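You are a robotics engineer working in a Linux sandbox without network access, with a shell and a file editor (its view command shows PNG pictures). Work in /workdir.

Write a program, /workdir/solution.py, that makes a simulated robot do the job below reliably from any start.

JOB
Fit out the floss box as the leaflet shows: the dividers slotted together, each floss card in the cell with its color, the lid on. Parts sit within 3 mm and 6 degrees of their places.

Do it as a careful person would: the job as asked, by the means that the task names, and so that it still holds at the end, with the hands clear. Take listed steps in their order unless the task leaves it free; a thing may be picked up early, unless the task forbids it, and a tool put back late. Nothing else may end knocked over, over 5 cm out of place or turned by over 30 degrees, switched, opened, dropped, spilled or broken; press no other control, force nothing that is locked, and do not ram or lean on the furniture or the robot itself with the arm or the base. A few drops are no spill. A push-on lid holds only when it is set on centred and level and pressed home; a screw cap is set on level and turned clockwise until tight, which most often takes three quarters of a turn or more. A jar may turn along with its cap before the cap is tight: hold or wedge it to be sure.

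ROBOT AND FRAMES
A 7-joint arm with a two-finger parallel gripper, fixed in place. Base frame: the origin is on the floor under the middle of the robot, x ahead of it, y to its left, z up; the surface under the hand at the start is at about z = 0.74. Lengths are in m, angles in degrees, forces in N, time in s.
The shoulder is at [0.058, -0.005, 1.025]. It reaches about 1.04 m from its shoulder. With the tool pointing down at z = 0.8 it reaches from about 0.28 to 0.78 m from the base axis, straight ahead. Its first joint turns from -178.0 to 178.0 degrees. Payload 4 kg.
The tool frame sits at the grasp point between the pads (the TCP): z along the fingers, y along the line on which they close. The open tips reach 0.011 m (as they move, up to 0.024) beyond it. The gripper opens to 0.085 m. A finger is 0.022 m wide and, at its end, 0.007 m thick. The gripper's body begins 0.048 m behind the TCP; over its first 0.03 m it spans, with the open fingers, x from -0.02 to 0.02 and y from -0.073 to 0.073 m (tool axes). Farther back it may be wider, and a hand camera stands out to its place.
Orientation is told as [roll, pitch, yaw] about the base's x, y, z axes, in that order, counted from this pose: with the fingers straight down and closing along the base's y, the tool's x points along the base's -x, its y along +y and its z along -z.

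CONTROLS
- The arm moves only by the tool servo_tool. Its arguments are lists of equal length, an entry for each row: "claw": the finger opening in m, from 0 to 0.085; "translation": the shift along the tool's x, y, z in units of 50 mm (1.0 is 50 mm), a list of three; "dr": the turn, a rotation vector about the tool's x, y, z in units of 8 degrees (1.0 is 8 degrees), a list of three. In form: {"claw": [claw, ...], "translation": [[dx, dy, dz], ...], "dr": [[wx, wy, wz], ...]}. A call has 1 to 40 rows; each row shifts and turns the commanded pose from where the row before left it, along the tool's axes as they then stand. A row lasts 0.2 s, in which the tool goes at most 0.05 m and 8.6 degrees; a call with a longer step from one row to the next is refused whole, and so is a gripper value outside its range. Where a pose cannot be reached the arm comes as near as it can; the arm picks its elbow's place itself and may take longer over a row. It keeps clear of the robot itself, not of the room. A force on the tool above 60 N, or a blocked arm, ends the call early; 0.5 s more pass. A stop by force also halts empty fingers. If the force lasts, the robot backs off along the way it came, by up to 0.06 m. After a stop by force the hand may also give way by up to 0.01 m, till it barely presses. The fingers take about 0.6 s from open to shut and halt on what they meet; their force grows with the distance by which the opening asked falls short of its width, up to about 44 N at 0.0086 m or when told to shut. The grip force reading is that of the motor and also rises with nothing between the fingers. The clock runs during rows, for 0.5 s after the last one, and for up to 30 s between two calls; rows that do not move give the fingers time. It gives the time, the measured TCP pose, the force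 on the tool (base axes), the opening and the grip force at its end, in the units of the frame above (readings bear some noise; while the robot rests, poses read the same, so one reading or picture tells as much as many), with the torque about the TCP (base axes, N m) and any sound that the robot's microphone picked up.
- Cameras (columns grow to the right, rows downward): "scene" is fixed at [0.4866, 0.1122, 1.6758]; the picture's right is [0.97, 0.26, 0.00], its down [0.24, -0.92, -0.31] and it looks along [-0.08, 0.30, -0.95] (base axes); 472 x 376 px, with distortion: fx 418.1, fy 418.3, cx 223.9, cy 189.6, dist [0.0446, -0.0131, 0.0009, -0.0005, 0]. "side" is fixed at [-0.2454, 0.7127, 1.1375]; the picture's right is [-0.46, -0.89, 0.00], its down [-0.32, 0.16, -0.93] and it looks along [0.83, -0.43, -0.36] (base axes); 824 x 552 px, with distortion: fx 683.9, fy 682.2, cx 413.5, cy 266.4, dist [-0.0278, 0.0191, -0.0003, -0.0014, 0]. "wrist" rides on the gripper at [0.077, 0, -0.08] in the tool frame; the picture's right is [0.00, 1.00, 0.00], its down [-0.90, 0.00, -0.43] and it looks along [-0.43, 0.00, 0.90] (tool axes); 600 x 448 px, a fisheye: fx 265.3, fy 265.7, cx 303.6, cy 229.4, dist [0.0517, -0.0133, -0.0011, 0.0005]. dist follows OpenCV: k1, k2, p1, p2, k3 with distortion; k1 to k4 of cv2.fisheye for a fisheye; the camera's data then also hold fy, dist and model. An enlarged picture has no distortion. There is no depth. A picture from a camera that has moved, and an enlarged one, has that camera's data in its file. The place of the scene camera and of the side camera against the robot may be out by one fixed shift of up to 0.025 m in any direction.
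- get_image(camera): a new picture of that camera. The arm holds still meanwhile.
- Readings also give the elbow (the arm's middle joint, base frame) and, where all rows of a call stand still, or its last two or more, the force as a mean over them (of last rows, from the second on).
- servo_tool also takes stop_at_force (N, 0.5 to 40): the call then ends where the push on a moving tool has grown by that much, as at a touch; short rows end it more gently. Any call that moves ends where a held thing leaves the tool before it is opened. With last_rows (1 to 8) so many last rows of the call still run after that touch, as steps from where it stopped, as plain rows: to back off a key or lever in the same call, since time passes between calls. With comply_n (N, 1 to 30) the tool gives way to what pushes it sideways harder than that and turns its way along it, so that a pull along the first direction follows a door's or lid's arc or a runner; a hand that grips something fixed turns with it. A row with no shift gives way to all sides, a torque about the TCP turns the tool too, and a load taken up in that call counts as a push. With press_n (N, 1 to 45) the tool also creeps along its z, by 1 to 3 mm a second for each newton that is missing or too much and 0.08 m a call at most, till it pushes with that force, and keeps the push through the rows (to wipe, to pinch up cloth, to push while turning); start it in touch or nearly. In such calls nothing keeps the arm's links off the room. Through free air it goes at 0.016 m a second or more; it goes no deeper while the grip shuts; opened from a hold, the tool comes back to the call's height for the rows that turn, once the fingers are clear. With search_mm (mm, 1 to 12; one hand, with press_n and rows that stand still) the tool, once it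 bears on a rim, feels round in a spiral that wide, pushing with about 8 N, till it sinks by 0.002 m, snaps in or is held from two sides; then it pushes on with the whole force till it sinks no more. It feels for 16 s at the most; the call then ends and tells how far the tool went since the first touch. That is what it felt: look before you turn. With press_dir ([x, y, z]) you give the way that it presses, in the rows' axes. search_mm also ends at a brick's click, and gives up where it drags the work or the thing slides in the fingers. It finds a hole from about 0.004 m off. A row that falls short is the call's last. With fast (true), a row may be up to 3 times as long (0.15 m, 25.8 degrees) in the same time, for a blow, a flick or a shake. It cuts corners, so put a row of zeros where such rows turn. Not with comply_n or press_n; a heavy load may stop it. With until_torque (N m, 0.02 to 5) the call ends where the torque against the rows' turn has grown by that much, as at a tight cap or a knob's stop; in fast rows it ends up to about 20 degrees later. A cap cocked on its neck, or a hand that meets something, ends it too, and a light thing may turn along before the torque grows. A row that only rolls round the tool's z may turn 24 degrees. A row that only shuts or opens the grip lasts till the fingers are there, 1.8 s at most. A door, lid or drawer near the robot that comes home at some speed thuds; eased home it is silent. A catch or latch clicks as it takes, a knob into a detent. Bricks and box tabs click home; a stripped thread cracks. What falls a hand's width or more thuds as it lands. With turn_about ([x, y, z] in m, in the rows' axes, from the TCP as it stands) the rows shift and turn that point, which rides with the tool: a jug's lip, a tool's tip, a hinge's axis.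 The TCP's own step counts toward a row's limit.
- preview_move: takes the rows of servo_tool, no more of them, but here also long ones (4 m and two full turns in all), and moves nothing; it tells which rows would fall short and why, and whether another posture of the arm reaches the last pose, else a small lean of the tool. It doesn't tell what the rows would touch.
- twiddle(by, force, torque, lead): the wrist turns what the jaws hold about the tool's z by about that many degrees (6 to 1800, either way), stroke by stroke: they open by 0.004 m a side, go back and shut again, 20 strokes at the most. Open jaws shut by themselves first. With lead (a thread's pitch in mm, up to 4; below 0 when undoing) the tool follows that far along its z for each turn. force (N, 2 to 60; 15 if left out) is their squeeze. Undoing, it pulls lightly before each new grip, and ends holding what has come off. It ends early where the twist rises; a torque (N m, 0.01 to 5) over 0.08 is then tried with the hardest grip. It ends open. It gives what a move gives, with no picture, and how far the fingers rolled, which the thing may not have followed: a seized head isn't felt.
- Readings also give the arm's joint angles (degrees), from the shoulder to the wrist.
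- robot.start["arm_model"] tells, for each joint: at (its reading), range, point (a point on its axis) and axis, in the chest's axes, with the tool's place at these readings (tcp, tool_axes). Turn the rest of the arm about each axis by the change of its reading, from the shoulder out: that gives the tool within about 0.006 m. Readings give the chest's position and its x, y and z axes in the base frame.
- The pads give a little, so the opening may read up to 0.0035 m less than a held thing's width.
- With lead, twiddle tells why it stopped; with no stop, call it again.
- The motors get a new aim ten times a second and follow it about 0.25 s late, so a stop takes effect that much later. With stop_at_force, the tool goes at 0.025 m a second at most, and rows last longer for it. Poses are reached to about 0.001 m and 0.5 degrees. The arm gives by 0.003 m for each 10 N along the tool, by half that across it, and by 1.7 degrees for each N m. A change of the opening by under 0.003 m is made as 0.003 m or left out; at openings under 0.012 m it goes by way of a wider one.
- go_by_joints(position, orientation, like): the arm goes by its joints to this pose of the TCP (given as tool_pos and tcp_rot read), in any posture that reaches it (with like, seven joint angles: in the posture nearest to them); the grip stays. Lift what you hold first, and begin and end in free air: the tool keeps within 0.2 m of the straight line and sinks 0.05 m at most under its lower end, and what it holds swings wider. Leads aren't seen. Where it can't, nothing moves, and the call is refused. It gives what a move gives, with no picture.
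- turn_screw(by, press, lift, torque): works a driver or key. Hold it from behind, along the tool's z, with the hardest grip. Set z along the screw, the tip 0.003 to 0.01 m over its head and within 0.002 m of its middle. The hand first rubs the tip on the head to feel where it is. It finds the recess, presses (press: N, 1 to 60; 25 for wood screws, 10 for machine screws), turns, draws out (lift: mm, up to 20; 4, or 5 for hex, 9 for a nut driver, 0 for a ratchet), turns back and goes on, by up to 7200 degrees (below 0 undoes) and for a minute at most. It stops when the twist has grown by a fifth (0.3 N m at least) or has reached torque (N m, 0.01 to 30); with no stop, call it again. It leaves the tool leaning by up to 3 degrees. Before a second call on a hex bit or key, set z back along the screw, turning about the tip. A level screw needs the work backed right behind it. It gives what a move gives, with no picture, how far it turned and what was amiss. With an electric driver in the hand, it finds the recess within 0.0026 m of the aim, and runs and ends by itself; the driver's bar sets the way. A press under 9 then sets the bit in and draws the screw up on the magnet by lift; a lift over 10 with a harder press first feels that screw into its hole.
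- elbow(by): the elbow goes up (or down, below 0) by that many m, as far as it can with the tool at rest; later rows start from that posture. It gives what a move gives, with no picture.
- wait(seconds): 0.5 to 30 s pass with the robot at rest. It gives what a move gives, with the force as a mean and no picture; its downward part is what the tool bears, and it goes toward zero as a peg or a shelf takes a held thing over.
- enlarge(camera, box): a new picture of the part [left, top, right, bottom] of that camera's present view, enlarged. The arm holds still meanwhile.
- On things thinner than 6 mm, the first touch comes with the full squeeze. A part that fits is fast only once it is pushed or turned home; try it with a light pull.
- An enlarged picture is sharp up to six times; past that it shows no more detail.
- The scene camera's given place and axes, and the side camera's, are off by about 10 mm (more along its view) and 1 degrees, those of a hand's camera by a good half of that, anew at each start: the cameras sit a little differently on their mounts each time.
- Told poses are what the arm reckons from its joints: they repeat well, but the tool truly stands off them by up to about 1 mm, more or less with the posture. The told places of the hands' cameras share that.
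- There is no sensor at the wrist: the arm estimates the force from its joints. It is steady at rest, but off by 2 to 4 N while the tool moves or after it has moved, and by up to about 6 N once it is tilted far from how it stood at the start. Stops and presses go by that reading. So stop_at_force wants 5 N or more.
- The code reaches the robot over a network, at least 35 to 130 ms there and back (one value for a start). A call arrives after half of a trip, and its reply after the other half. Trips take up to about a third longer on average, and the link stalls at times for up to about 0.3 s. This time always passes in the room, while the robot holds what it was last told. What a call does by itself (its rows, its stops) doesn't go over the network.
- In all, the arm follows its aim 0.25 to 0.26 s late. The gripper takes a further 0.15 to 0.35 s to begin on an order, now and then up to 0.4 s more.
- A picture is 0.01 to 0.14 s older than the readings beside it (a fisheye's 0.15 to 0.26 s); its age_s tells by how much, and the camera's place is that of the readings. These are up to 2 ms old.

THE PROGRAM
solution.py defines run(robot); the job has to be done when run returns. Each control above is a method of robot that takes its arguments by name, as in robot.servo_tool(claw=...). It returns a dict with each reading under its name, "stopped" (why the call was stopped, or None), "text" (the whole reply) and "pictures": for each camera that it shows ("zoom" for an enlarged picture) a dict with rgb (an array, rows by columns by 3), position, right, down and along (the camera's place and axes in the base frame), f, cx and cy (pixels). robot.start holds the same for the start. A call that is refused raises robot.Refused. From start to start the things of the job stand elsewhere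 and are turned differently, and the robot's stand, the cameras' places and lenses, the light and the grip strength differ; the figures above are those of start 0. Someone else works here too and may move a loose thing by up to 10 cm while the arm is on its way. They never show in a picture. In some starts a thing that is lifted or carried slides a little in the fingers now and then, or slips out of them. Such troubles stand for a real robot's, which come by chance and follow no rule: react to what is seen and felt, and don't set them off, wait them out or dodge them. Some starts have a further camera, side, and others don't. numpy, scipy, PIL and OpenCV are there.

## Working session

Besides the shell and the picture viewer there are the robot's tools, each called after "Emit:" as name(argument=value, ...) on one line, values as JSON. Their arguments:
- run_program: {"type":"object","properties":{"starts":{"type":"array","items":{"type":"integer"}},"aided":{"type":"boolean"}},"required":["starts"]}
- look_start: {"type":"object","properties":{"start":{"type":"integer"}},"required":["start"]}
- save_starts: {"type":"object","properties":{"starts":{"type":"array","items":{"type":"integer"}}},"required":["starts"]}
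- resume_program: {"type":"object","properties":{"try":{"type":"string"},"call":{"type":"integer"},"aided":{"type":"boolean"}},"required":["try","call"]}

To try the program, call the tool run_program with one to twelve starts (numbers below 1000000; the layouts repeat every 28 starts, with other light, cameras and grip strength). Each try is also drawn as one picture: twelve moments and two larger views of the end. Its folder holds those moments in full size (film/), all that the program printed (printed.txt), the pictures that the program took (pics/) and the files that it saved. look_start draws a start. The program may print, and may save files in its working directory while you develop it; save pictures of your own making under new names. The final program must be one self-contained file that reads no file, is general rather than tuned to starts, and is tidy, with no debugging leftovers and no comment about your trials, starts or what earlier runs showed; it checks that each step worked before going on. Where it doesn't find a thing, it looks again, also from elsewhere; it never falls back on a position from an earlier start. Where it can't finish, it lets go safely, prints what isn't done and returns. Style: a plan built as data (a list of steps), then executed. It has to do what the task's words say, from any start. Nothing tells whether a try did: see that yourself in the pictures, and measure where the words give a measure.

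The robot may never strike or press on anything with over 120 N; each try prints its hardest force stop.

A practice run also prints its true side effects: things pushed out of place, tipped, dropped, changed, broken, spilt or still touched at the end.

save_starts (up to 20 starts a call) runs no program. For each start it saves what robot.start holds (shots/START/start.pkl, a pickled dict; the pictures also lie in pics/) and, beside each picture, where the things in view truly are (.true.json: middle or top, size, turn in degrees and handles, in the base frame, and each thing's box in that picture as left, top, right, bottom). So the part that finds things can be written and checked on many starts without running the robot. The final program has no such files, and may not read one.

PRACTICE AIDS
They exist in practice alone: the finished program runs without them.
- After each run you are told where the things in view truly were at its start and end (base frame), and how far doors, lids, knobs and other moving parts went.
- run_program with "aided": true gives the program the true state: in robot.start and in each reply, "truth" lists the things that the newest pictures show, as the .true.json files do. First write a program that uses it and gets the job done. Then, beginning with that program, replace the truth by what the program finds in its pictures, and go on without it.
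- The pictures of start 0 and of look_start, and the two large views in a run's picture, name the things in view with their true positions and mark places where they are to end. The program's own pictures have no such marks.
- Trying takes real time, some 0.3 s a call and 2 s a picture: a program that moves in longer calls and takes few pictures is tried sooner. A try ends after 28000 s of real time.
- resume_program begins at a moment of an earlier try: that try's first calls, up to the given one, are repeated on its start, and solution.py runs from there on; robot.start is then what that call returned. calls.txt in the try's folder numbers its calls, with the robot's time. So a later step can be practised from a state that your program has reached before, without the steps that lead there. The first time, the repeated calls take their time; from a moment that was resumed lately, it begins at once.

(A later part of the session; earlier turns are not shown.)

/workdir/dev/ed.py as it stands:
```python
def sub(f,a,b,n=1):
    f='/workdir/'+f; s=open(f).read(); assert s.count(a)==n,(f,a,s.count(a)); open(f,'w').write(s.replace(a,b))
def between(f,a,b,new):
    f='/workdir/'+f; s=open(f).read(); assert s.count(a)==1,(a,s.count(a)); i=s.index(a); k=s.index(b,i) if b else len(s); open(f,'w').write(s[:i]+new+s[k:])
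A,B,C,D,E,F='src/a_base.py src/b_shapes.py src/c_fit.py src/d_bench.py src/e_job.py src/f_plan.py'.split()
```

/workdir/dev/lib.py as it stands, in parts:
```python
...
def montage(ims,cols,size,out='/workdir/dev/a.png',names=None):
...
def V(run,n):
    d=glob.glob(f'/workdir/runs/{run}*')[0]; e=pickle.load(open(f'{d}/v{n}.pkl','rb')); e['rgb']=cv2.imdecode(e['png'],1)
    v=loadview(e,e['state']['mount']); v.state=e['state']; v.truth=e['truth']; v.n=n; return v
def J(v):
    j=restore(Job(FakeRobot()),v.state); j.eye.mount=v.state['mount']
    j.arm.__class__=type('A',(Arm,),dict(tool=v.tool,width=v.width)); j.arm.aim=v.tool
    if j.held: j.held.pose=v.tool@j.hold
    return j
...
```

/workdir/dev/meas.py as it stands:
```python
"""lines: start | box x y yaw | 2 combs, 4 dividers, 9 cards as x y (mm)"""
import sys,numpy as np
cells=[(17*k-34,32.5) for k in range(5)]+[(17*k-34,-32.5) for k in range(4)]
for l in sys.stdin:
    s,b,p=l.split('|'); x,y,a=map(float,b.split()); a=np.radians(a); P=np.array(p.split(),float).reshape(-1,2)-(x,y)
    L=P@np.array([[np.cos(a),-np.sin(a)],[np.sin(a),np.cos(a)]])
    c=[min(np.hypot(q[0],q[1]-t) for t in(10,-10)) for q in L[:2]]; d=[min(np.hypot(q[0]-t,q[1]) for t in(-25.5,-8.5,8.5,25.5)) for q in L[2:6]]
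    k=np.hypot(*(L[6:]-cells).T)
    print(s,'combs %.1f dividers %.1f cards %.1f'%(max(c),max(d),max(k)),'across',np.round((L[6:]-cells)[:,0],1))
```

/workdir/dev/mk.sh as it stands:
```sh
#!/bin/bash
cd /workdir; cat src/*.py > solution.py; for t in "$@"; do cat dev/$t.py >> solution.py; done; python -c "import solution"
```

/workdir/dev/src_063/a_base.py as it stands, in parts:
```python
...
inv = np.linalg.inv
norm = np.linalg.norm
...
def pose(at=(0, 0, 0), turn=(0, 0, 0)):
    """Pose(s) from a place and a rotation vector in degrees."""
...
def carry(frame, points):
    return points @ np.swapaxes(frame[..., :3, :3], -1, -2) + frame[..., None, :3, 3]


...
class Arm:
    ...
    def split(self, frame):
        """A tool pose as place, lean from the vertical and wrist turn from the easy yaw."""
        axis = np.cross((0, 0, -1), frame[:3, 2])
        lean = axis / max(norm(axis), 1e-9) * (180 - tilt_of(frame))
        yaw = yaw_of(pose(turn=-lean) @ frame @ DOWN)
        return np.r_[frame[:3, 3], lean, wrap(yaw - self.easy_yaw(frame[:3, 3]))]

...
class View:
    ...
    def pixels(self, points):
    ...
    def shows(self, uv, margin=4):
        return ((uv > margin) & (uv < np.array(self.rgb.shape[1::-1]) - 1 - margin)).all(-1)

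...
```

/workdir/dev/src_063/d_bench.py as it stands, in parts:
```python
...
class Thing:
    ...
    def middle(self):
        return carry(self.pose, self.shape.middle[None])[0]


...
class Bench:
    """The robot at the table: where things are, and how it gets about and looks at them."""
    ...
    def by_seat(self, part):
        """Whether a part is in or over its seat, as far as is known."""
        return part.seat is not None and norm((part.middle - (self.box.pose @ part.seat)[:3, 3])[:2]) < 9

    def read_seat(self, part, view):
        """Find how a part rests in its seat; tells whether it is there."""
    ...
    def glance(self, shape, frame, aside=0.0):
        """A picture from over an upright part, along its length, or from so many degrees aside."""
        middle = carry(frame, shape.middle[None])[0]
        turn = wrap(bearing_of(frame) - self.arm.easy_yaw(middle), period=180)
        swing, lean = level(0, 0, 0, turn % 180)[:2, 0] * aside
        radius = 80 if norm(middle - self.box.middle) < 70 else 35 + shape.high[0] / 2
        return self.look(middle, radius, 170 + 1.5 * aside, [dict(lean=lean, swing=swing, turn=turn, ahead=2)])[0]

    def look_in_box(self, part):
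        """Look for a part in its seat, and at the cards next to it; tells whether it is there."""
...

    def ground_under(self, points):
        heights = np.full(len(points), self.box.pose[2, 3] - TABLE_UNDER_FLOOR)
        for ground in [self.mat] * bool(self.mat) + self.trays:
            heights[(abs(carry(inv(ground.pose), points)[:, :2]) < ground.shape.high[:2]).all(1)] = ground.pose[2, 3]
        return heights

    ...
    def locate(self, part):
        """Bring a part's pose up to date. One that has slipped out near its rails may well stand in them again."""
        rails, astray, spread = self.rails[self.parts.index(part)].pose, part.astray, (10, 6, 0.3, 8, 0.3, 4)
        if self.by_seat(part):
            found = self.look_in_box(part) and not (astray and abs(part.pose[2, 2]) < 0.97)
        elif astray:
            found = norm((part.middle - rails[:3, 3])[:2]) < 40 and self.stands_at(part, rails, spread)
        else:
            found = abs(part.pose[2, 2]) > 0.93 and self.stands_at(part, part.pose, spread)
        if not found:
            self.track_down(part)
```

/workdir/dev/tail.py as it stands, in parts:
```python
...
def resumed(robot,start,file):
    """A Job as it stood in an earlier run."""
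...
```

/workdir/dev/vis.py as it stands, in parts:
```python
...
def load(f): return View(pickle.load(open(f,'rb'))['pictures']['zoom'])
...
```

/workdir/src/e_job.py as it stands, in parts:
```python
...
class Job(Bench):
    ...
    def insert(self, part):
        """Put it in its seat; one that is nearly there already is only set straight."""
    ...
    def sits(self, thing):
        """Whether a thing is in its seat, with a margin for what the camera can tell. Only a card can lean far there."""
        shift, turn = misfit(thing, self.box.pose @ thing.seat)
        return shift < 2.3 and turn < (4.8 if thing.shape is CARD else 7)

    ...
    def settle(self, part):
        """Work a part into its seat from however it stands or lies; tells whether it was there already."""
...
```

```bash
cd /workdir && cp -r src dev/src_064 && python - <<'E'
import sys; sys.path.insert(0,'dev')
from ed import *
sub(D,'''    def ground_under(self, points):''','''    def is_down(self, part):
        """Whether a part seen in its seat is there from aside too: one that has fallen may have caught higher up."""
        seen, ends = part.pose, np.array([(x, 0, part.shape.height) for x in (-15, 15)])
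        there = self.read_seat(part, self.glance(part.shape, self.box.pose @ part.seat, 20))
        there = there and norm(carry(part.pose, ends) - carry(seen, ends), axis=1).max() < 1.6
        part.pose = seen
        return there and abs(seen[2, 2]) > 0.97

    def ground_under(self, points):''')
sub(D,'''self.look_in_box(part) and not (astray and abs(part.pose[2, 2]) < 0.97)''','''self.look_in_box(part) and (not astray or self.is_down(part))''')
E
cat > dev/x12.py <<'E'
_isd=Bench.is_down
def is_down(j,p):
    seen=p.pose; ends=np.array([(x,0,p.shape.height) for x in (-15,15)]); _rs=j.read_seat
    def rs(q,v):
        r=_rs(q,v); Dev.gap=norm(carry(q.pose,ends)-carry(seen,ends),axis=1).max(); return r
    j.read_seat=rs; r=_isd(j,p); del j.read_seat
    say(f' IS_DOWN {p.name} {r} gap {Dev.gap:.1f}'); return r
Bench.is_down=is_down
def run(robot):
    t=robot.start['time']; cases={}
    for d,v in (('064_start11',104),('064_start14',44),('064_start30',21)):
        tool=pickle.load(open(f'/workdir/runs/{d}/v{v}.pkl','rb'))['tool']
        cases[norm(tool[:3,3]-np.multiply(robot.start['tool_pos'],1000))]=(d,v)
    try:
        if min(cases)<0.5:
            d,v=cases[min(cases)]; j=resumed(robot,int(d[9:]),f'{d}/v{v}.pkl')
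            p,=[p for p in j.parts if p.astray]; j.settle(p); print(p.name,'settled')
        else:
            d,s,c=min(((d,s,c) for d,s,c in (('061_start50',50%28,426),('060_start45',45%28,443))),key=lambda x:abs(float(open(f'/workdir/runs/{x[0]}/log.txt').read().split('===== lid')[0].split('move c')[-1].split()[1][1:])-t))
            j=resumed(robot,s,f'{d}/s{c}.pkl')
            for p in j.parts: j.look_in_box(p); j.is_down(p)
    except Exception: say(traceback.format_exc()); print(traceback.format_exc()[-500:])
E
dev/mk.sh tail x12; grep -n "start\[" src/*.py
```

```text
src/a_base.py:87:        model = robot.start["arm_model"]
src/a_base.py:89:        self.shoulder = shoulder + np.multiply(robot.start["chest position"], 1000)
src/a_base.py:269:        self.lens = View(arm.robot.start["pictures"]["wrist"])
src/d_bench.py:131:        views = [View(picture) for picture in self.arm.robot.start["pictures"].values()]
```

Emit:
save_starts(starts=[45,50])

```text
shots/45: start.pkl, pics/000_scene.true.json, pics/000_wrist.true.json, pics/000_side.true.json
shots/50: start.pkl, pics/000_scene.true.json, pics/000_wrist.true.json, pics/000_side.true.json
```

```bash
cd /workdir && sed -i "s/50%28/50/; s/45%28/45/" dev/x12.py && dev/mk.sh tail x12; grep -c . runs/064_start11/calls.txt; sed -n 378,383p runs/064_start11/calls.txt | cut -c1-120
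```

```text
408
378 773.3 s servo_tool
379 774.3 s servo_tool
380 775.9 s servo_tool
381 776.0 s enlarge
382 777.9 s servo_tool
383 779.7 s servo_tool
```

Emit:
resume_program(try="064_start30", call=65, aided=true)

```text
start 30: the program ran to its end; ended at 207 s after 39 calls; force stops 0; side effects: none; picture: runs/067_start30/film.png
truly, at the start (base frame, m): floss box middle [0.541, 0.414, 0.758], turned -45.0 degrees; comb strip middle [0.699, 0.14, 0.762], turned 44.0 degrees; comb strip middle [0.728, 0.11, 0.762], turned 44.0 degrees; tab divider middle [0.58, 0.261, 0.769], turned -46.0 degrees; tab divider middle [0.609, 0.231, 0.769], turned -46.0 degrees; tab divider middle [0.639, 0.201, 0.769], turned -46.0 degrees; tab divider middle [0.668, 0.171, 0.769], turned -46.0 degrees; floss card middle [0.408, 0.604, 0.77], turned -45.0 degrees; floss card middle [0.308, 0.569, 0.77], turned -45.0 degrees; floss card middle [0.473, 0.538, 0.77], turned -45.0 degrees; floss card middle [0.343, 0.669, 0.77], turned -45.0 degrees; floss card middle [0.373, 0.504, 0.77], turned -45.0 degrees; floss card middle [0.34, 0.536, 0.77], turned -45.0 degrees; floss card middle [0.44, 0.571, 0.77], turned -45.0 degrees; floss card middle [0.406, 0.471, 0.77], turned -45.0 degrees; floss card middle [0.375, 0.636, 0.77], turned -45.0 degrees
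truly, at the end (base frame, m): floss box middle [0.541, 0.414, 0.758], turned -45.0 degrees; comb strip middle [0.547, 0.421, 0.76], turned -45.0 degrees; comb strip middle [0.533, 0.407, 0.76], turned -45.0 degrees; tab divider middle [0.58, 0.261, 0.769], turned -46.0 degrees; tab divider middle [0.609, 0.231, 0.769], turned -46.0 degrees; tab divider middle [0.639, 0.201, 0.769], turned -46.0 degrees; tab divider middle [0.668, 0.171, 0.769], turned -46.0 degrees; floss card middle [0.408, 0.604, 0.77], turned -45.0 degrees; floss card middle [0.308, 0.569, 0.77], turned -45.0 degrees; floss card middle [0.473, 0.538, 0.77], turned -45.0 degrees; floss card middle [0.343, 0.669, 0.77], turned -45.0 degrees; floss card middle [0.373, 0.504, 0.77], turned -45.0 degrees; floss card middle [0.34, 0.536, 0.77], turned -45.0 degrees; floss card middle [0.44, 0.571, 0.77], turned -45.0 degrees; floss card middle [0.406, 0.471, 0.77], turned -45.0 degrees; floss card middle [0.375, 0.636, 0.77], turned -45.0 degrees
comb strip settled
```

Emit:
resume_program(try="064_start14", call=148, aided=true)

```text
start 14: the program ran to its end; ended at 344 s after 30 calls; force stops 0; side effects: none; picture: runs/068_start14/film.png
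truly, at the start (base frame, m): floss box middle [0.576, 0.378, 0.758], turned -45.0 degrees; comb strip middle [0.725, 0.109, 0.762], turned 45.0 degrees; comb strip middle [0.755, 0.08, 0.762], turned 45.0 degrees; tab divider middle [0.605, 0.229, 0.769], turned -45.0 degrees; tab divider middle [0.635, 0.2, 0.769], turned -45.0 degrees; tab divider middle [0.664, 0.17, 0.769], turned -45.0 degrees; tab divider middle [0.694, 0.14, 0.769], turned -45.0 degrees; floss card middle [0.443, 0.568, 0.77], turned -45.0 degrees; floss card middle [0.343, 0.534, 0.77], turned -45.0 degrees; floss card middle [0.508, 0.503, 0.77], turned -45.0 degrees; floss card middle [0.378, 0.633, 0.77], turned -45.0 degrees; floss card middle [0.408, 0.468, 0.77], turned -45.0 degrees; floss card middle [0.376, 0.501, 0.77], turned -45.0 degrees; floss card middle [0.476, 0.536, 0.77], turned -45.0 degrees; floss card middle [0.441, 0.436, 0.77], turned -45.0 degrees; floss card middle [0.41, 0.601, 0.77], turned -45.0 degrees
truly, at the end (base frame, m): floss box middle [0.575, 0.38, 0.758], turned -44.0 degrees; comb strip middle [0.582, 0.387, 0.76], turned -45.0 degrees; comb strip middle [0.568, 0.373, 0.76], turned -44.0 degrees; tab divider middle [0.557, 0.398, 0.767], turned -45.0 degrees; tab divider middle [0.635, 0.2, 0.769], turned -45.0 degrees; tab divider middle [0.663, 0.172, 0.769], turned -45.0 degrees; tab divider middle [0.695, 0.139, 0.769], turned -45.0 degrees; floss card middle [0.443, 0.568, 0.77], turned -45.0 degrees; floss card middle [0.343, 0.534, 0.77], turned -45.0 degrees; floss card middle [0.508, 0.503, 0.77], turned -45.0 degrees; floss card middle [0.378, 0.633, 0.77], turned -45.0 degrees; floss card middle [0.408, 0.468, 0.77], turned -45.0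 degrees; floss card middle [0.376, 0.501, 0.77], turned -45.0 degrees; floss card middle [0.476, 0.536, 0.77], turned -45.0 degrees; floss card middle [0.441, 0.436, 0.77], turned -45.0 degrees; floss card middle [0.41, 0.601, 0.77], turned -45.0 degrees
tab divider settled
```

```bash
cd /workdir && for d in 067_start30 068_start14; do grep -v "^    move\|^  view" runs/$d/log.txt | cut -c1-170; echo; done
cat > dev/y1.py <<'E'
exec(open('/workdir/dev/lib.py').read())
import os,re
out=[]
for d in sorted(glob.glob('/workdir/runs/05[2-9]_*')+glob.glob('/workdir/runs/06[01]_*')):
    if not os.path.exists(d+'/log.txt'): continue
    L=open(d+'/log.txt').read()
    for m in re.finditer(r'refit box v\[(\d+), (\d+), (\d+)\] q\S+ True',L):
        for n in map(int,m.groups()):
            e=pickle.load(open(f'{d}/v{n}.pkl','rb')); st=e['state']
            if sum('card' in p[0] and p[2] is not None for p in st['parts'])<3: continue
            v=V(os.path.basename(d)+'/',n); j=J(v)
            for p in j.parts:
                if p.seat is None or p.astray or not j.by_seat(p) or not j.sits(p): continue
                seat=j.box.pose@p.seat; eye=(inv(seat)@v.frame)[:3,3]-(0,0,p.shape.height)
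                aside=np.degrees(np.arctan2(eye[1],eye[2])); along=np.degrees(np.arctan2(eye[0],eye[2]))
                if 12<abs(aside)<30 and abs(along)<25 and v.shows(v.pixels(p.middle[None]))[0]:
                    seen=p.pose; ends=np.array([(x,0,p.shape.height) for x in (-15,15)])
                    r=j.read_seat(p,v); gap=norm(carry(p.pose,ends)-carry(seen,ends),axis=1).max(); p.pose=seen
                    out.append((p.name,os.path.basename(d),n,round(aside),round(along),r,round(gap,1)))
for k in ('card','div','comb'):
    o=[x for x in out if k in x[0]]; print(k,len(o),'not there',sum(not x[5] for x in o),'gaps',np.sort([x[6] for x in o if x[5]])[::max(1,len(o)//25)])
for x in out:
    if 'card' in x[0] and (not x[5] or x[6]>1.5): print(x)
E
timeout 200 python dev/y1.py | head -50
```

```text
  refit box v[1] q0.85 True [541.  412.7 748.3] y-45.0 t0.0 d[-0.1 -0.  -0. ][-0. -0. -0.] ERR[ 0.  -1.3 -0.2] ty-45.0 tt0
  read comb strip v1 True q0.60 [ 1.1 -0.4 -1. ] [-0.4 -0.1  1.7] ERR[ -3.5   1.6 -13.7] ty-43.0 tt18
  read comb strip v2 False q0.31 [ 1.1 -0.4 -1. ] [-0.4 -0.1  1.7] ERR[ -3.5   1.6 -13.7] ty-43.0 tt18
 IS_DOWN comb strip False gap 0.0
  refit box v[3, 4, 5] q0.78 True [541.4 412.8 748.3] y-45.0 t0.0 d[0.2 0.3 0. ][-0. -0. -0.] ERR[ 0.4 -1.2 -0.2] ty-45.0 tt0
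 search comb strip 0 v5 at [534.5 404.6] 1.35 0.44/0.63* 0.44/0.63 0.44/0.63 0.37/0.70 [540.9 399.  760.8] y136.9 t18.6 ERR[ 0.2 -1.3 -0.8] ty-43.0 tt18
 take comb strip w4 lean 19 cost 3 claw 16 scoop False
 put_down comb strip call 13
 take comb strip w4 lean 0 cost 1 claw 16 scoop False
  refit box v[8] q0.80 True [541.  413.  748.3] y-44.9 t0.0 d[-0.4 -0.1  0. ][0.  0.  0.1] ERR[ 0.  -1.  -0.2] ty-45.0 tt0
  refit comb strip v[9] q0.93 True [534.4 405.7 778.5] y135.3 t0.1 d[ 0.3 -0.1 -0.6][-0.2 -0.1  0.2] ERR[ 0.3 -1.3 -0.5] ty-45.0 tt1
  refit comb strip v[10] q0.94 True [534.3 405.4 769.6] y135.2 t0.7 d[-0.5  0.1  0.5][-0.   0.6 -0.1] ERR[ 1.2 -1.6  0.6] ty-45.0 tt0
  refit box v[11] q0.80 True [541.1 413.2 748.3] y-44.7 t0.0 d[-0.1  0.2  0. ][-0.   0.   0.2] ERR[ 0.1 -0.8 -0.2] ty-45.0 tt0
  read comb strip v11 True q0.94 [-0.2 -0.1  0.4] [-0.5  0.1  0.2] ERR[ 0.9 -0.8  0.7] ty-45.0 tt0
 settled comb strip False [0.4 0.5]

  refit box v[1] q0.79 True [576.9 378.9 748.6] y-44.0 t0.0 d[ 0.5  0.7 -0. ][-0.  0. -0.] ERR[ 0.9 -0.1  0.1] ty-45.0 tt0
  read tab divider v1 True q0.76 [-0.2  0.7  1.1] [ 1.1 -0.5  1.2] ERR[ -0.9  -1.4 -12.3] ty-43.0 tt9
  read tab divider v2 False q0.32 [-0.2  0.7  1.1] [ 1.1 -0.5  1.2] ERR[ -0.9  -1.4 -12.3] ty-43.0 tt9
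 IS_DOWN tab divider False gap 0.0
  refit box v[3, 4, 5] q0.74 True [576.7 378.6 748.6] y-44.0 t0.0 d[ 0.1 -0.4  0. ][ 0. -0.  0.] ERR[ 0.7 -0.4  0.1] ty-45.0 tt0
 search tab divider 5 v5 at [558.1 396.6] 1.32 0.38/0.80* 0.26/0.77 0.31/0.53 0.30/0.54 [557.5 395.  762. ] y47.3 t9.3 ERR[ 0.4 -0.6 -0.3] ty-43.0 tt9
 take tab divider w4 lean 9 cost 0 claw 16 scoop False
  TILT c14 servo_tool c1 -0.8/2 c2 +0.1/2
  refit tab divider v[6] q0.93 True [558.7 396.6 760.8] y-132.8 t7.1 d[1.9 0.3 1. ][ 0.2 -3.7  0.4] ERR[0.2 0.4 0.6] ty-43.0 tt7
  TILT c16 servo_tool c1 -0.1/0 c2 +0.1/0
 SINK failed
  refit box v[7] q0.87 True [575.4 379.3 748.6] y-43.8 t0.0 d[-1.5 -0.4 -0. ][0.  0.  0.2] ERR[0.4 0.3 0.1] ty-44.0 tt0
  refit tab divider v[8] q0.99 True [558.2 396.5 778.7] y-134.1 t0.3 d[ 0.5  0.1 -0.3][ 0.1 -0.6  0.1] ERR[ 0.3 -0.5  0.7] ty-45.0 tt0
  refit tab divider v[9] q0.98 True [556.6 396.6 769.1] y-134.1 t0.3 d[-0.   0.1 -0.1][ 0.1  0.1 -0. ] ERR[ 0.6 -0.5  0.1] ty-45.0 tt1
  refit box v[10] q0.83 True [575.  380.  748.6] y-43.7 t0.0 d[-0.8  0.2 -0. ][0.  0.  0.2] ERR[-0.   0.   0.1] ty-44.0 tt0
  read tab divider v10 True q1.00 [ 0.4 -0.2 -0.3] [ 0.4  0.  -0.4] ERR[ 0.  -0.3  0.3] ty-45.0 tt0
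 settled tab divider False [0.6 0.6]
Traceback (most recent call last):
  File "/workdir/dev/y1.py", line 11, in <module>
    v=V(os.path.basename(d)+'/',n); j=J(v)
  File "<string>", line 42, in V
NotADirectoryError: [Errno 20] Not a directory: '/workdir/runs/052_start19/v582.pkl/v531.pkl'
```

```bash
cd /workdir && sed -i "s#V(os.path.basename(d)+'/',n)#V(os.path.basename(d)[:-1]+'['+d[-1]+']',n)#" dev/y1.py && sed -i "s#d=glob.glob(f'/workdir/runs/{run}\*')\[0\]#d=sorted(glob.glob(f'/workdir/runs/{run}*'))[0]#" dev/lib.py && timeout 250 python dev/y1.py | head -50
```

```text
card 727 not there 23 gaps [0.  0.  0.  0.2 0.3 0.3 0.3 0.5 0.5 0.5 0.5 0.5 0.5 0.8 0.8 0.8 1.  1.  1.  1.3 1.7 4.  6.2 6.6 7.9]
div 988 not there 44 gaps [0.3 0.6 0.7 0.8 0.9 0.9 1.  1.1 1.1 1.2 1.2 1.3 1.3 1.4 1.4 1.5 1.6 1.6 1.7 1.8 1.9 2.  2.2 2.5 3.2]
comb 578 not there 17 gaps [0.2 0.4 0.4 0.5 0.6 0.6 0.6 0.7 0.7 0.7 0.8 0.8 0.9 0.9 0.9 1.  1.  1.1 1.1 1.2 1.2 1.3 1.4 1.7 2.3]
('pink card', '052_start19', 532, -19, 12, np.True_, np.float64(3.3))
('grey card', '052_start19', 532, -22, 12, np.False_, np.float64(0.0))
('black card', '052_start19', 532, -26, 12, np.False_, np.float64(0.0))
('green card', '052_start26', 443, 27, 25, np.True_, np.float64(9.4))
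('green card', '052_start26', 542, 26, 25, np.True_, np.float64(9.6))
('green card', '052_start26', 637, 27, 25, np.True_, np.float64(9.6))
('green card', '052_start26', 867, 27, 25, np.True_, np.float64(9.4))
('green card', '052_start26', 876, 27, 25, np.True_, np.float64(9.6))
('green card', '052_start26', 892, 26, 25, np.True_, np.float64(9.4))
('teal card', '052_start26', 1372, 20, -18, np.True_, np.float64(4.2))
('teal card', '052_start26', 1373, -14, 12, np.True_, np.float64(4.5))
('teal card', '052_start26', 1381, 20, -18, np.True_, np.float64(4.7))
('teal card', '052_start26', 1382, -14, 12, np.True_, np.float64(5.4))
('blue card', '052_start26', 1429, 13, -3, np.False_, np.float64(0.0))
('green card', '052_start26', 1541, -19, 12, np.True_, np.float64(7.8))
('orange card', '052_start26', 1600, 19, 22, np.False_, np.float64(0.0))
('green card', '052_start26', 1600, 27, 22, np.False_, np.float64(0.0))
('blue card', '052_start26', 1601, 13, -4, np.False_, np.float64(0.0))
('green card', '052_start26', 1602, -27, 7, np.True_, np.float64(7.9))
('orange card', '052_start26', 1607, 19, 20, np.True_, np.float64(4.0))
('blue card', '052_start26', 1608, 14, -5, np.False_, np.float64(0.0))
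('blue card', '052_start26', 1609, -23, 24, np.False_, np.float64(0.0))
('purple card', '052_start26', 1609, -27, 24, np.False_, np.float64(0.0))
('blue card', '052_start26', 1612, 16, -1, np.False_, np.float64(0.0))
('purple card', '052_start26', 1612, 12, -1, np.False_, np.float64(0.0))
('orange card', '052_start26', 1619, 19, 21, np.True_, np.float64(1.8))
('orange card', '052_start26', 1623, 24, -16, np.True_, np.float64(1.8))
('blue card', '052_start26', 1799, 23, 10, np.False_, np.float64(0.0))
('teal card', '057_start31', 171, 27, -7, np.False_, np.float64(0.0))
('teal card', '057_start31', 223, 27, -10, np.False_, np.float64(0.0))
('teal card', '057_start31', 247, -23, -13, np.False_, np.float64(0.0))
('teal card', '057_start31', 248, 12, 10, np.False_, np.float64(0.0))
('teal card', '057_start31', 264, -23, -14, np.False_, np.float64(0.0))
('teal card', '057_start33', 122, -21, 14, np.True_, np.float64(4.3))
('teal card', '057_start33', 123, 12, 24, np.True_, np.float64(4.7))
('teal card', '057_start33', 125, -19, -14, np.True_, np.float64(5.2))
('teal card', '057_start33', 132, -21, 13, np.True_, np.float64(4.0))
('teal card', '057_start33', 135, -20, -13, np.True_, np.float64(4.5))
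('yellow card', '057_start34', 204, -15, -24, np.True_, np.float64(7.1))
('yellow card', '057_start34', 208, -16, -24, np.True_, np.float64(6.9))
('yellow card', '057_start34', 212, -15, -24, np.True_, np.float64(6.6))
('yellow card', '057_start34', 216, -15, -24, np.True_, np.float64(6.9))
('yellow card', '057_start34', 220, -16, -24, np.True_, np.float64(7.1))
('yellow card', '057_start34', 224, -16, -24, np.True_, np.float64(7.3))
('orange card', '057_start34', 268, 22, -18, np.False_, np.float64(0.0))
('orange card', '057_start34', 271, 21, 10, np.True_, np.float64(2.0))
('orange card', '057_start34', 280, 23, -21, np.True_, np.float64(2.0))
Exception ignored on flushing sys.stdout:
BrokenPipeError: [Errno 32] Broken pipe
```

```bash
cd /workdir && python - <<'E'
import sys; sys.path.insert(0,'dev')
from ed import *
between(D,'    def is_down(self, part):','    def ground_under','''    def is_down(self, part):
        """Whether a part seen in its seat is there from aside too: one that has fallen may have caught higher up."""
        seen, ends = part.pose, np.array([(x, 0, part.shape.height) for x in (-15, 15)])
        for aside in (20, -20) if abs(seen[2, 2]) > 0.97 else ():
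            there = self.read_seat(part, self.glance(part.shape, self.box.pose @ part.seat, aside))
            gap, part.pose = norm(carry(part.pose, ends) - carry(seen, ends), axis=1).max(), seen
            if there and gap < 2.2:
                return True
        return False

''')
E
awk '/shelves tab divider call 148/,/search tab divider 5 v51/' runs/064_start30/log.txt | cut -c1-200
python - <<'E'
exec(open('/workdir/dev/lib.py').read())
ims=[V('064_start30',n).rgb for n in (44,45,46,49,50,51)]
montage(ims,3,420,names=[44,45,46,49,50,51])
E
```

```text
 shelves tab divider call 148
 take tab divider w24 lean 0 cost 8 claw 40 scoop False
    move c149 t304.8 [542.9 308.9 785.8] [-0.1  0.1  0.  17.8] e[ 0.5  0.3 -0.6] w39.5 j[-17  77  17  53   6] F[0.4, -0.2, 0.8]  
    move c150 t306.5 [542.7 308.9 766. ] [-0.2 -0.1 -0.  17.8] e[0.3 0.3 1.6] w39.5 j[-17  78  18  51   6] F[-1.2, 0.1, 3.5]  
    move c151 t307.9 [544.1 308.3 766.8] [-0.1 -0.3 -0.  17.9] e w23.9 j[-17  78  18  51   6] F[-0.7, -2.1, 3.9]  
 put_down tab divider call 151
 set_down tab divider [494.5 304.  765.3] [-0.   0.   0.  92.7] False
    move c152 t312.4 [494.3 303.3 782.9] [ 0.1 -0.2  0.  92.5] e[-0.2 -0.7 -0.4] w23.9 j[-35  87  35  51  66] F[-1.2, -0.7, 1.3]  
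    move c153 t315.5 [494.5 303.5 766.7] [ 0.1 -0.2  0.  92.5] e[-0.  -0.5 13.4] w23.9 j[-34  88  36  50  65] F[-0.9, -0.7, 1.8] stopped in row 13: the force on the tool changed by as much as was aske
    move c154 t316.6 [494.4 303.5 766.7] [ 0.1 -0.2  0.  92.5] e w34.0 j[-34  88  36  50  65] F[-0.7, -0.1, 0.8]  
    move c155 t318.0 [494.5 303.8 782.5] [ 0.1 -0.2  0.  92.5] e[ 0.   0.3 -0.2] w34.0 j[-35  87  35  51  66] F[-0.1, -0.6, -2.3]  
    move c156 t319.1 [494.4 303.7 804.4] [ 0.2 -0.2  0.  92.5] e[-0.1  0.2  0.4] w34.0 j[-36  86  34  54  67] F[0.1, 0.3, -0.6]  
    move c157 t323.9 [425.5 373.8 915. ] [-20.7 -14.6  -0.   -7.5] e[-0.5  0.1 -0.3] w85.1 j[ -5  75  27  76 -31] F[-0.5, -0.2, -1.8]  
  view 49 call 158
    move c159 t326.5 [410.9 271.9 905. ] [ 16.  -20.2   0.   -0.1] e[ 0.1 -0.2 -0.1] w85.1 j[-15 125  19  13 -17] F[0.3, -1.2, -1.2]  
  view 50 call 160
    move c161 t329.2 [513.7 262.9 916.9] [18.5 16.9  0.   7.4] e[ 0.3  0.2 -0.2] w85.1 j[-34  73   0  73  12] F[0.5, 0.3, -0.5]  
  view 51 call 162
  refit box v[49, 50, 51] q0.30 False [541.1 409.7 748.3] y-46.3 t0.0 d[ 2.  -1.8  0. ][-0.  -0.  -1.3] ERR[ 14.9 -10.5  -0.2] ty-55.0 tt0
 search tab divider 5 v51 at [484.8 327.6] 1.14 0.53/0.50* [469.3 315.4 743.2] y128.7 t89.6 ERR[-0.8 -0.8 -1.6] ty18.0 tt90
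```

View /workdir/dev/a.png

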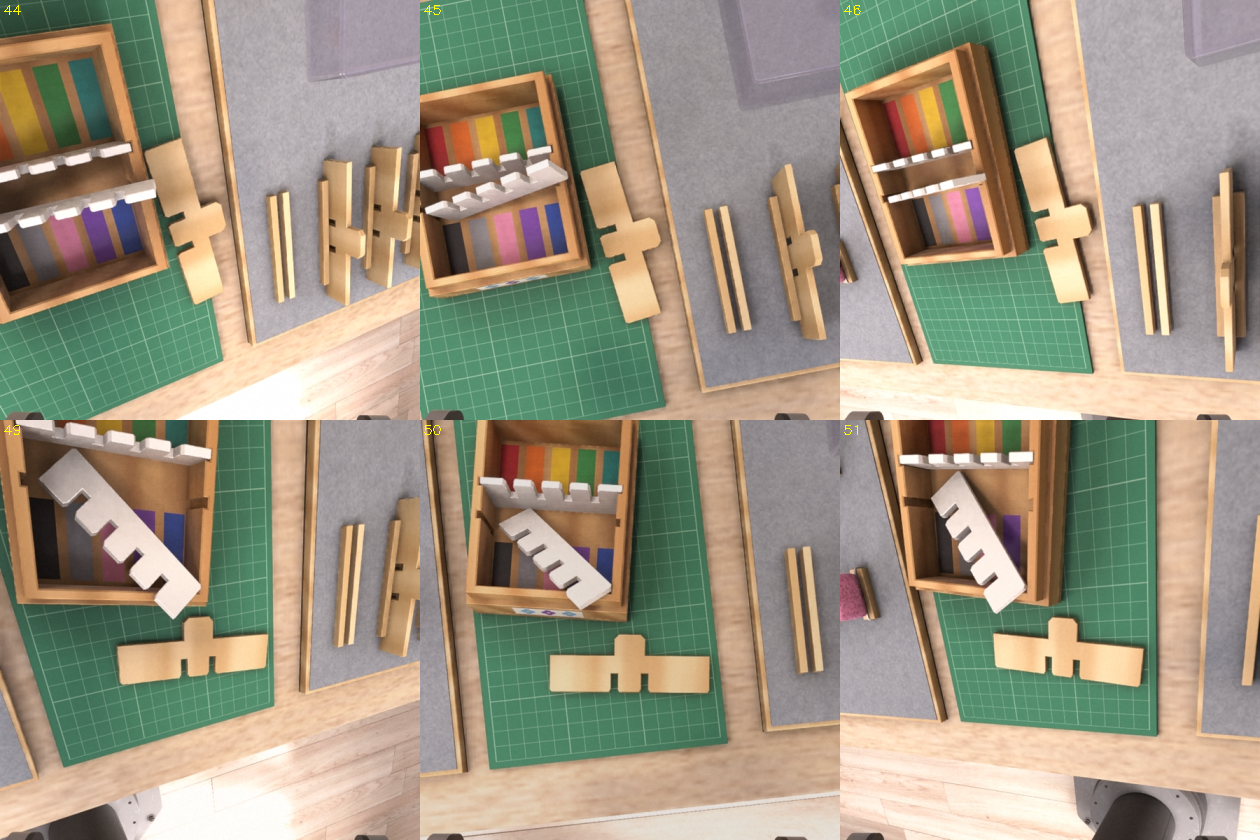

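```bash
cd /workdir && dev/mk.sh && cp solution.py dev/final_b.py && rm -rf dev/src_069 && cp -r src dev/src_069 && grep -c "Dev\.\|pickle\|open(" solution.py; python -m pyflakes solution.py 2>&1 | head; wc -l solution.py
```

```text
0
python3.13: No module named pyflakes
1835 solution.py
```

Emit:
run_program(starts=[175,177,179,180,182,183])

```text
start 175: the program ran to its end; ended at 687 s after 469 calls; force stops 0; side effects: none; picture: runs/069_start175/film.png
truly, at the start (base frame, m): floss box middle [0.435, 0.378, 0.758], turned -45.0 degrees; comb strip middle [0.584, 0.109, 0.762], turned 45.0 degrees; comb strip middle [0.613, 0.08, 0.762], turned 45.0 degrees; tab divider middle [0.464, 0.229, 0.769], turned -45.0 degrees; tab divider middle [0.493, 0.2, 0.769], turned -45.0 degrees; tab divider middle [0.523, 0.17, 0.769], turned -45.0 degrees; tab divider middle [0.553, 0.14, 0.769], turned -45.0 degrees; floss card middle [0.302, 0.571, 0.77], turned -45.0 degrees; floss card middle [0.202, 0.536, 0.77], turned -45.0 degrees; floss card middle [0.367, 0.506, 0.77], turned -45.0 degrees; floss card middle [0.237, 0.636, 0.77], turned -45.0 degrees; floss card middle [0.267, 0.471, 0.77], turned -45.0 degrees; floss card middle [0.234, 0.504, 0.77], turned -45.0 degrees; floss card middle [0.334, 0.538, 0.77], turned -45.0 degrees; floss card middle [0.299, 0.439, 0.77], turned -45.0 degrees; floss card middle [0.269, 0.603, 0.77], turned -45.0 degrees
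truly, at the end (base frame, m): floss box middle [0.435, 0.379, 0.758], turned -42.0 degrees; comb strip middle [0.442, 0.387, 0.76], turned 137.0 degrees; comb strip middle [0.428, 0.372, 0.76], turned 137.0 degrees; tab divider middle [0.416, 0.396, 0.768], turned -42.0 degrees; tab divider middle [0.429, 0.385, 0.767], turned -43.0 degrees; tab divider middle [0.441, 0.374, 0.767], turned -43.0 degrees; tab divider middle [0.454, 0.362, 0.767], turned -42.0 degrees; floss card middle [0.432, 0.427, 0.769], turned -42.0 degrees; floss card middle [0.444, 0.414, 0.769], turned -42.0 degrees; floss card middle [0.457, 0.404, 0.769], turned -42.0 degrees; floss card middle [0.469, 0.392, 0.769], turned -42.0 degrees; floss card middle [0.482, 0.381, 0.769], turned -42.0 degrees; floss card middle [0.388, 0.378, 0.769], turned -42.0 degrees; floss card middle [0.4, 0.367, 0.769], turned -42.0 degrees; floss card middle [0.413, 0.355, 0.769], turned -42.0 degrees; floss card middle [0.425, 0.344, 0.769], turned -42.0 degrees
The floss box is fitted out and closed.

start 177: the program ran to its end; ended at 736 s after 484 calls; force stops 0; side effects: none; picture: runs/069_start177/film.png
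truly, at the start (base frame, m): floss box middle [0.514, 0.347, 0.758], turned 45.0 degrees; comb strip middle [0.69, 0.074, 0.762], turned 45.0 degrees; comb strip middle [0.719, 0.044, 0.762], turned 45.0 degrees; tab divider middle [0.57, 0.194, 0.769], turned -45.0 degrees; tab divider middle [0.599, 0.164, 0.769], turned -45.0 degrees; tab divider middle [0.629, 0.135, 0.769], turned -45.0 degrees; tab divider middle [0.659, 0.105, 0.769], turned -45.0 degrees; floss card middle [0.408, 0.533, 0.77], turned -45.0 degrees; floss card middle [0.308, 0.498, 0.77], turned -45.0 degrees; floss card middle [0.473, 0.468, 0.77], turned -45.0 degrees; floss card middle [0.343, 0.598, 0.77], turned -45.0 degrees; floss card middle [0.373, 0.433, 0.77], turned -45.0 degrees; floss card middle [0.34, 0.466, 0.77], turned -45.0 degrees; floss card middle [0.44, 0.5, 0.77], turned -45.0 degrees; floss card middle [0.406, 0.401, 0.77], turned -45.0 degrees; floss card middle [0.375, 0.565, 0.77], turned -45.0 degrees
truly, at the end (base frame, m): floss box middle [0.517, 0.347, 0.758], turned 45.0 degrees; comb strip middle [0.509, 0.354, 0.76], turned 46.0 degrees; comb strip middle [0.523, 0.339, 0.76], turned 45.0 degrees; tab divider middle [0.534, 0.364, 0.767], turned -135.0 degrees; tab divider middle [0.522, 0.352, 0.767], turned -135.0 degrees; tab divider middle [0.51, 0.34, 0.767], turned -135.0 degrees; tab divider middle [0.498, 0.328, 0.767], turned -135.0 degrees; floss card middle [0.469, 0.345, 0.769], turned -135.0 degrees; floss card middle [0.481, 0.357, 0.769], turned -135.0 degrees; floss card middle [0.494, 0.37, 0.769], turned -135.0 degrees; floss card middle [0.505, 0.381, 0.769], turned -135.0 degrees; floss card middle [0.517, 0.393, 0.769],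 turned -135.0 degrees; floss card middle [0.516, 0.299, 0.769], turned -135.0 degrees; floss card middle [0.527, 0.312, 0.769], turned -135.0 degrees; floss card middle [0.54, 0.323, 0.769], turned -135.0 degrees; floss card middle [0.551, 0.336, 0.769], turned -135.0 degrees
The floss box is fitted out and closed.

start 179: the program ran to its end; ended at 1072 s after 677 calls; force stops 0; side effects: none; picture: runs/069_start179/film.png
truly, at the start (base frame, m): floss box middle [0.607, 0.409, 0.758], turned -25.0 degrees; comb strip middle [0.725, 0.109, 0.762], turned 45.0 degrees; comb strip middle [0.755, 0.08, 0.762], turned 45.0 degrees; tab divider middle [0.605, 0.229, 0.769], turned -45.0 degrees; tab divider middle [0.635, 0.2, 0.769], turned -45.0 degrees; tab divider middle [0.664, 0.17, 0.769], turned -45.0 degrees; tab divider middle [0.694, 0.14, 0.769], turned -45.0 degrees; floss card middle [0.443, 0.568, 0.77], turned -45.0 degrees; floss card middle [0.343, 0.534, 0.77], turned -45.0 degrees; floss card middle [0.508, 0.503, 0.77], turned -45.0 degrees; floss card middle [0.378, 0.633, 0.77], turned -45.0 degrees; floss card middle [0.408, 0.468, 0.77], turned -45.0 degrees; floss card middle [0.376, 0.501, 0.77], turned -45.0 degrees; floss card middle [0.476, 0.536, 0.77], turned -45.0 degrees; floss card middle [0.441, 0.436, 0.77], turned -45.0 degrees; floss card middle [0.41, 0.601, 0.77], turned -45.0 degrees
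truly, at the end (base frame, m): floss box middle [0.605, 0.408, 0.758], turned -24.0 degrees; comb strip middle [0.609, 0.417, 0.76], turned -24.0 degrees; comb strip middle [0.601, 0.399, 0.76], turned -25.0 degrees; tab divider middle [0.582, 0.418, 0.767], turned -25.0 degrees; tab divider middle [0.597, 0.411, 0.767], turned -25.0 degrees; tab divider middle [0.612, 0.404, 0.767], turned -24.0 degrees; tab divider middle [0.628, 0.397, 0.767], turned -24.0 degrees; floss card middle [0.586, 0.451, 0.769], turned -25.0 degrees; floss card middle [0.602, 0.445, 0.769], turned -25.0 degrees; floss card middle [0.617, 0.438, 0.769], turned -25.0 degrees; floss card middle [0.633, 0.43, 0.769], turned -25.0 degrees; floss card middle [0.65, 0.423, 0.769], turned 156.0 degrees; floss card middle [0.561, 0.391, 0.769], turned -25.0 degrees; floss card middle [0.575, 0.385, 0.769], turned -25.0 degrees; floss card middle [0.591, 0.378, 0.769], turned -25.0 degrees; floss card middle [0.607, 0.371, 0.769], turned 155.0 degrees
Setback: the purple card slipped out.
The floss box is fitted out and closed.

start 180: the program ran to its end; ended at 679 s after 484 calls; force stops 0; side effects: none; picture: runs/069_start180/film.png
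truly, at the start (base frame, m): floss box middle [0.413, 0.441, 0.758], turned 148.0 degrees; comb strip middle [0.584, 0.18, 0.762], turned 45.0 degrees; comb strip middle [0.613, 0.15, 0.762], turned 45.0 degrees; tab divider middle [0.464, 0.3, 0.769], turned -45.0 degrees; tab divider middle [0.493, 0.27, 0.769], turned -45.0 degrees; tab divider middle [0.523, 0.241, 0.769], turned -45.0 degrees; tab divider middle [0.553, 0.211, 0.769], turned -45.0 degrees; floss card middle [0.302, 0.639, 0.77], turned -45.0 degrees; floss card middle [0.202, 0.604, 0.77], turned -45.0 degrees; floss card middle [0.367, 0.574, 0.77], turned -45.0 degrees; floss card middle [0.237, 0.704, 0.77], turned -45.0 degrees; floss card middle [0.267, 0.539, 0.77], turned -45.0 degrees; floss card middle [0.234, 0.572, 0.77], turned -45.0 degrees; floss card middle [0.334, 0.606, 0.77], turned -45.0 degrees; floss card middle [0.299, 0.507, 0.77], turned -45.0 degrees; floss card middle [0.269, 0.671, 0.77], turned -45.0 degrees
truly, at the end (base frame, m): floss box middle [0.413, 0.44, 0.758], turned 149.0 degrees; comb strip middle [0.418, 0.449, 0.76], turned -32.0 degrees; comb strip middle [0.408, 0.432, 0.76], turned -32.0 degrees; tab divider middle [0.392, 0.454, 0.767], turned -32.0 degrees; tab divider middle [0.406, 0.445, 0.767], turned -32.0 degrees; tab divider middle [0.421, 0.436, 0.768], turned -32.0 degrees; tab divider middle [0.434, 0.427, 0.767], turned -32.0 degrees; floss card middle [0.426, 0.395, 0.769], turned -32.0 degrees; floss card middle [0.411, 0.403, 0.769], turned -32.0 degrees; floss card middle [0.396, 0.412, 0.769], turned -32.0 degrees; floss card middle [0.382, 0.421, 0.769], turned -32.0 degrees; floss card middle [0.368, 0.43, 0.769], turned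 -32.0 degrees; floss card middle [0.459, 0.45, 0.769], turned -32.0 degrees; floss card middle [0.445, 0.46, 0.769], turned -32.0 degrees; floss card middle [0.43, 0.468, 0.769], turned -32.0 degrees; floss card middle [0.416, 0.477, 0.769], turned -32.0 degrees
Setback: the comb strip slipped out.
The floss box is fitted out and closed.

start 182: the program ran to its end; ended at 862 s after 638 calls; force stops 0; side effects: none; picture: runs/069_start182/film.png
truly, at the start (base frame, m): floss box middle [0.576, 0.378, 0.758], turned -45.0 degrees; comb strip middle [0.725, 0.109, 0.762], turned 45.0 degrees; comb strip middle [0.755, 0.08, 0.762], turned 45.0 degrees; tab divider middle [0.605, 0.229, 0.769], turned -45.0 degrees; tab divider middle [0.635, 0.2, 0.769], turned -45.0 degrees; tab divider middle [0.664, 0.17, 0.769], turned -45.0 degrees; tab divider middle [0.694, 0.14, 0.769], turned -45.0 degrees; floss card middle [0.443, 0.568, 0.77], turned -45.0 degrees; floss card middle [0.343, 0.534, 0.77], turned -45.0 degrees; floss card middle [0.508, 0.503, 0.77], turned -45.0 degrees; floss card middle [0.378, 0.633, 0.77], turned -45.0 degrees; floss card middle [0.408, 0.468, 0.77], turned -45.0 degrees; floss card middle [0.376, 0.501, 0.77], turned -45.0 degrees; floss card middle [0.476, 0.536, 0.77], turned -45.0 degrees; floss card middle [0.441, 0.436, 0.77], turned -45.0 degrees; floss card middle [0.41, 0.601, 0.77], turned -45.0 degrees
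truly, at the end (base frame, m): floss box middle [0.575, 0.38, 0.758], turned -45.0 degrees; comb strip middle [0.582, 0.387, 0.76], turned -45.0 degrees; comb strip middle [0.568, 0.373, 0.76], turned -45.0 degrees; tab divider middle [0.557, 0.398, 0.767], turned -45.0 degrees; tab divider middle [0.569, 0.386, 0.767], turned -45.0 degrees; tab divider middle [0.581, 0.374, 0.767], turned -45.0 degrees; tab divider middle [0.592, 0.362, 0.767], turned -45.0 degrees; floss card middle [0.574, 0.428, 0.769], turned -45.0 degrees; floss card middle [0.586, 0.416, 0.769], turned -45.0 degrees; floss card middle [0.597, 0.404, 0.769], turned -45.0 degrees; floss card middle [0.609, 0.392, 0.769], turned -45.0 degrees; floss card middle [0.621, 0.38, 0.769], turned -45.0 degrees; floss card middle [0.527, 0.381, 0.769], turned -45.0 degrees; floss card middle [0.539, 0.369, 0.769], turned -45.0 degrees; floss card middle [0.552, 0.357, 0.769], turned -45.0 degrees; floss card middle [0.564, 0.346, 0.769], turned -45.0 degrees
The floss box is fitted out and closed.

start 183: the program ran to its end; ended at 886 s after 672 calls; force stops 0; side effects: none; picture: runs/069_start183/film.png
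truly, at the start (base frame, m): floss box middle [0.541, 0.272, 0.758], turned -45.0 degrees; comb strip middle [0.688, -0.006, 0.762], turned 43.0 degrees; comb strip middle [0.716, -0.037, 0.762], turned 43.0 degrees; tab divider middle [0.572, 0.119, 0.769], turned -47.0 degrees; tab divider middle [0.601, 0.088, 0.769], turned -47.0 degrees; tab divider middle [0.629, 0.057, 0.769], turned -47.0 degrees; tab divider middle [0.658, 0.026, 0.769], turned -47.0 degrees; floss card middle [0.408, 0.462, 0.77], turned -45.0 degrees; floss card middle [0.308, 0.427, 0.77], turned -45.0 degrees; floss card middle [0.473, 0.397, 0.77], turned -45.0 degrees; floss card middle [0.343, 0.527, 0.77], turned -45.0 degrees; floss card middle [0.373, 0.362, 0.77], turned -45.0 degrees; floss card middle [0.34, 0.395, 0.77], turned -45.0 degrees; floss card middle [0.44, 0.43, 0.77], turned -45.0 degrees; floss card middle [0.406, 0.33, 0.77], turned -45.0 degrees; floss card middle [0.375, 0.495, 0.77], turned -45.0 degrees
truly, at the end (base frame, m): floss box middle [0.539, 0.271, 0.758], turned -42.0 degrees; comb strip middle [0.545, 0.278, 0.76], turned -42.0 degrees; comb strip middle [0.532, 0.264, 0.76], turned -42.0 degrees; tab divider middle [0.519, 0.288, 0.767], turned -43.0 degrees; tab divider middle [0.533, 0.276, 0.767], turned -42.0 degrees; tab divider middle [0.545, 0.265, 0.767], turned -42.0 degrees; tab divider middle [0.558, 0.254, 0.767], turned -41.0 degrees; floss card middle [0.535, 0.319, 0.769], turned -41.0 degrees; floss card middle [0.548, 0.307, 0.769], turned -41.0 degrees; floss card middle [0.56, 0.296, 0.769], turned -41.0 degrees; floss card middle [0.573, 0.284, 0.769], turned -41.0 degrees; floss card middle [0.586, 0.273, 0.769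], turned -41.0 degrees; floss card middle [0.491, 0.27, 0.769], turned -41.0 degrees; floss card middle [0.505, 0.258, 0.769], turned -41.0 degrees; floss card middle [0.517, 0.249, 0.769], turned -41.0 degrees; floss card middle [0.531, 0.236, 0.769], turned -41.0 degrees
The floss box is fitted out and closed.
```

```bash
cd /workdir && cat > dev/m069.txt <<'E'
175|435 379 -42|442 387 428 372 416 396 429 385 441 374 454 362 432 427 444 414 457 404 469 392 482 381 388 378 400 367 413 355 425 344
177|517 347 45|509 354 523 339 534 364 522 352 510 340 498 328 469 345 481 357 494 370 505 381 517 393 516 299 527 312 540 323 551 336
179|605 408 -24|609 417 601 399 582 418 597 411 612 404 628 397 586 451 602 445 617 438 633 430 650 423 561 391 575 385 591 378 607 371
180|413 440 149|418 449 408 432 392 454 406 445 421 436 434 427 426 395 411 403 396 412 382 421 368 430 459 450 445 460 430 468 416 477
182|575 380 -45|582 387 568 373 557 398 569 386 581 374 592 362 574 428 586 416 597 404 609 392 621 380 527 381 539 369 552 357 564 346
183|539 271 -42|545 278 532 264 519 288 533 276 545 265 558 254 535 319 548 307 560 296 573 284 586 273 491 270 505 258 517 249 531 236
E
head -1 dev/m062.txt; python dev/meas.py < dev/m069.txt; cat dev/ends.py; python dev/ends.py 069 -12
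```

```text
112|473 409 -44|480 416 466 401 455 426 467 414 480 403 491 391 471 454 483 444 496 432 508 420 521 408 427 408 439 397 451 384 464 373
175 combs 0.6 dividers 0.8 cards 1.2 across [-0.3  0.3 -0.4 -0.4 -0.4 -0.3 -1.  -0.3 -1. ]
177 combs 1.4 dividers 1.5 cards 1.5 across [-1.4 -1.4 -0.  -1.4 -1.5 -0.6 -0.7 -0.7 -0.7]
179 combs 0.2 dividers 0.9 cards 1.3 across [-0.8 -0.8 -1.2 -0.4  1.   0.7 -1.1 -0.6 -0.1]
180 combs 0.6 dividers 1.2 cards 1.1 across [-0.3 -0.3  0.2 -0.2 -0.6 -0.3 -0.1 -0.2 -0.5]
182 combs 0.1 dividers 1.0 cards 1.5 across [-0.6 -0.7 -1.4 -1.4 -1.5 -0.6 -0.7 -0.  -0.7]
183 combs 0.8 dividers 1.1 cards 2.2 across [-1.1 -0.4 -1.1 -0.4 -0.4 -1.   0.4 -1.6  0.5]
import glob,sys,cv2,numpy as np
o=[]
for d in sorted(glob.glob(f'/workdir/runs/{sys.argv[1]}*')):
    f=sorted(glob.glob(d+'/pics/*_zoom.png'),key=lambda f:int(f.split('/')[-1].split('_')[0]))[int(sys.argv[2])]
    im=cv2.imread(f); k=430/max(im.shape[:2]); im=cv2.resize(im,None,fx=k,fy=k,interpolation=cv2.INTER_AREA); c=np.zeros((430,430,3),np.uint8); c[:im.shape[0],:im.shape[1]]=im[:430,:430]
    cv2.putText(c,d.split('_')[-1],(3,16),0,.6,(0,255,255),2); o.append(c)
while len(o)%3: o.append(o[0]*0)
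cv2.imwrite('/workdir/dev/a.png',np.vstack([np.hstack(o[i:i+3]) for i in range(0,len(o),3)]))
```

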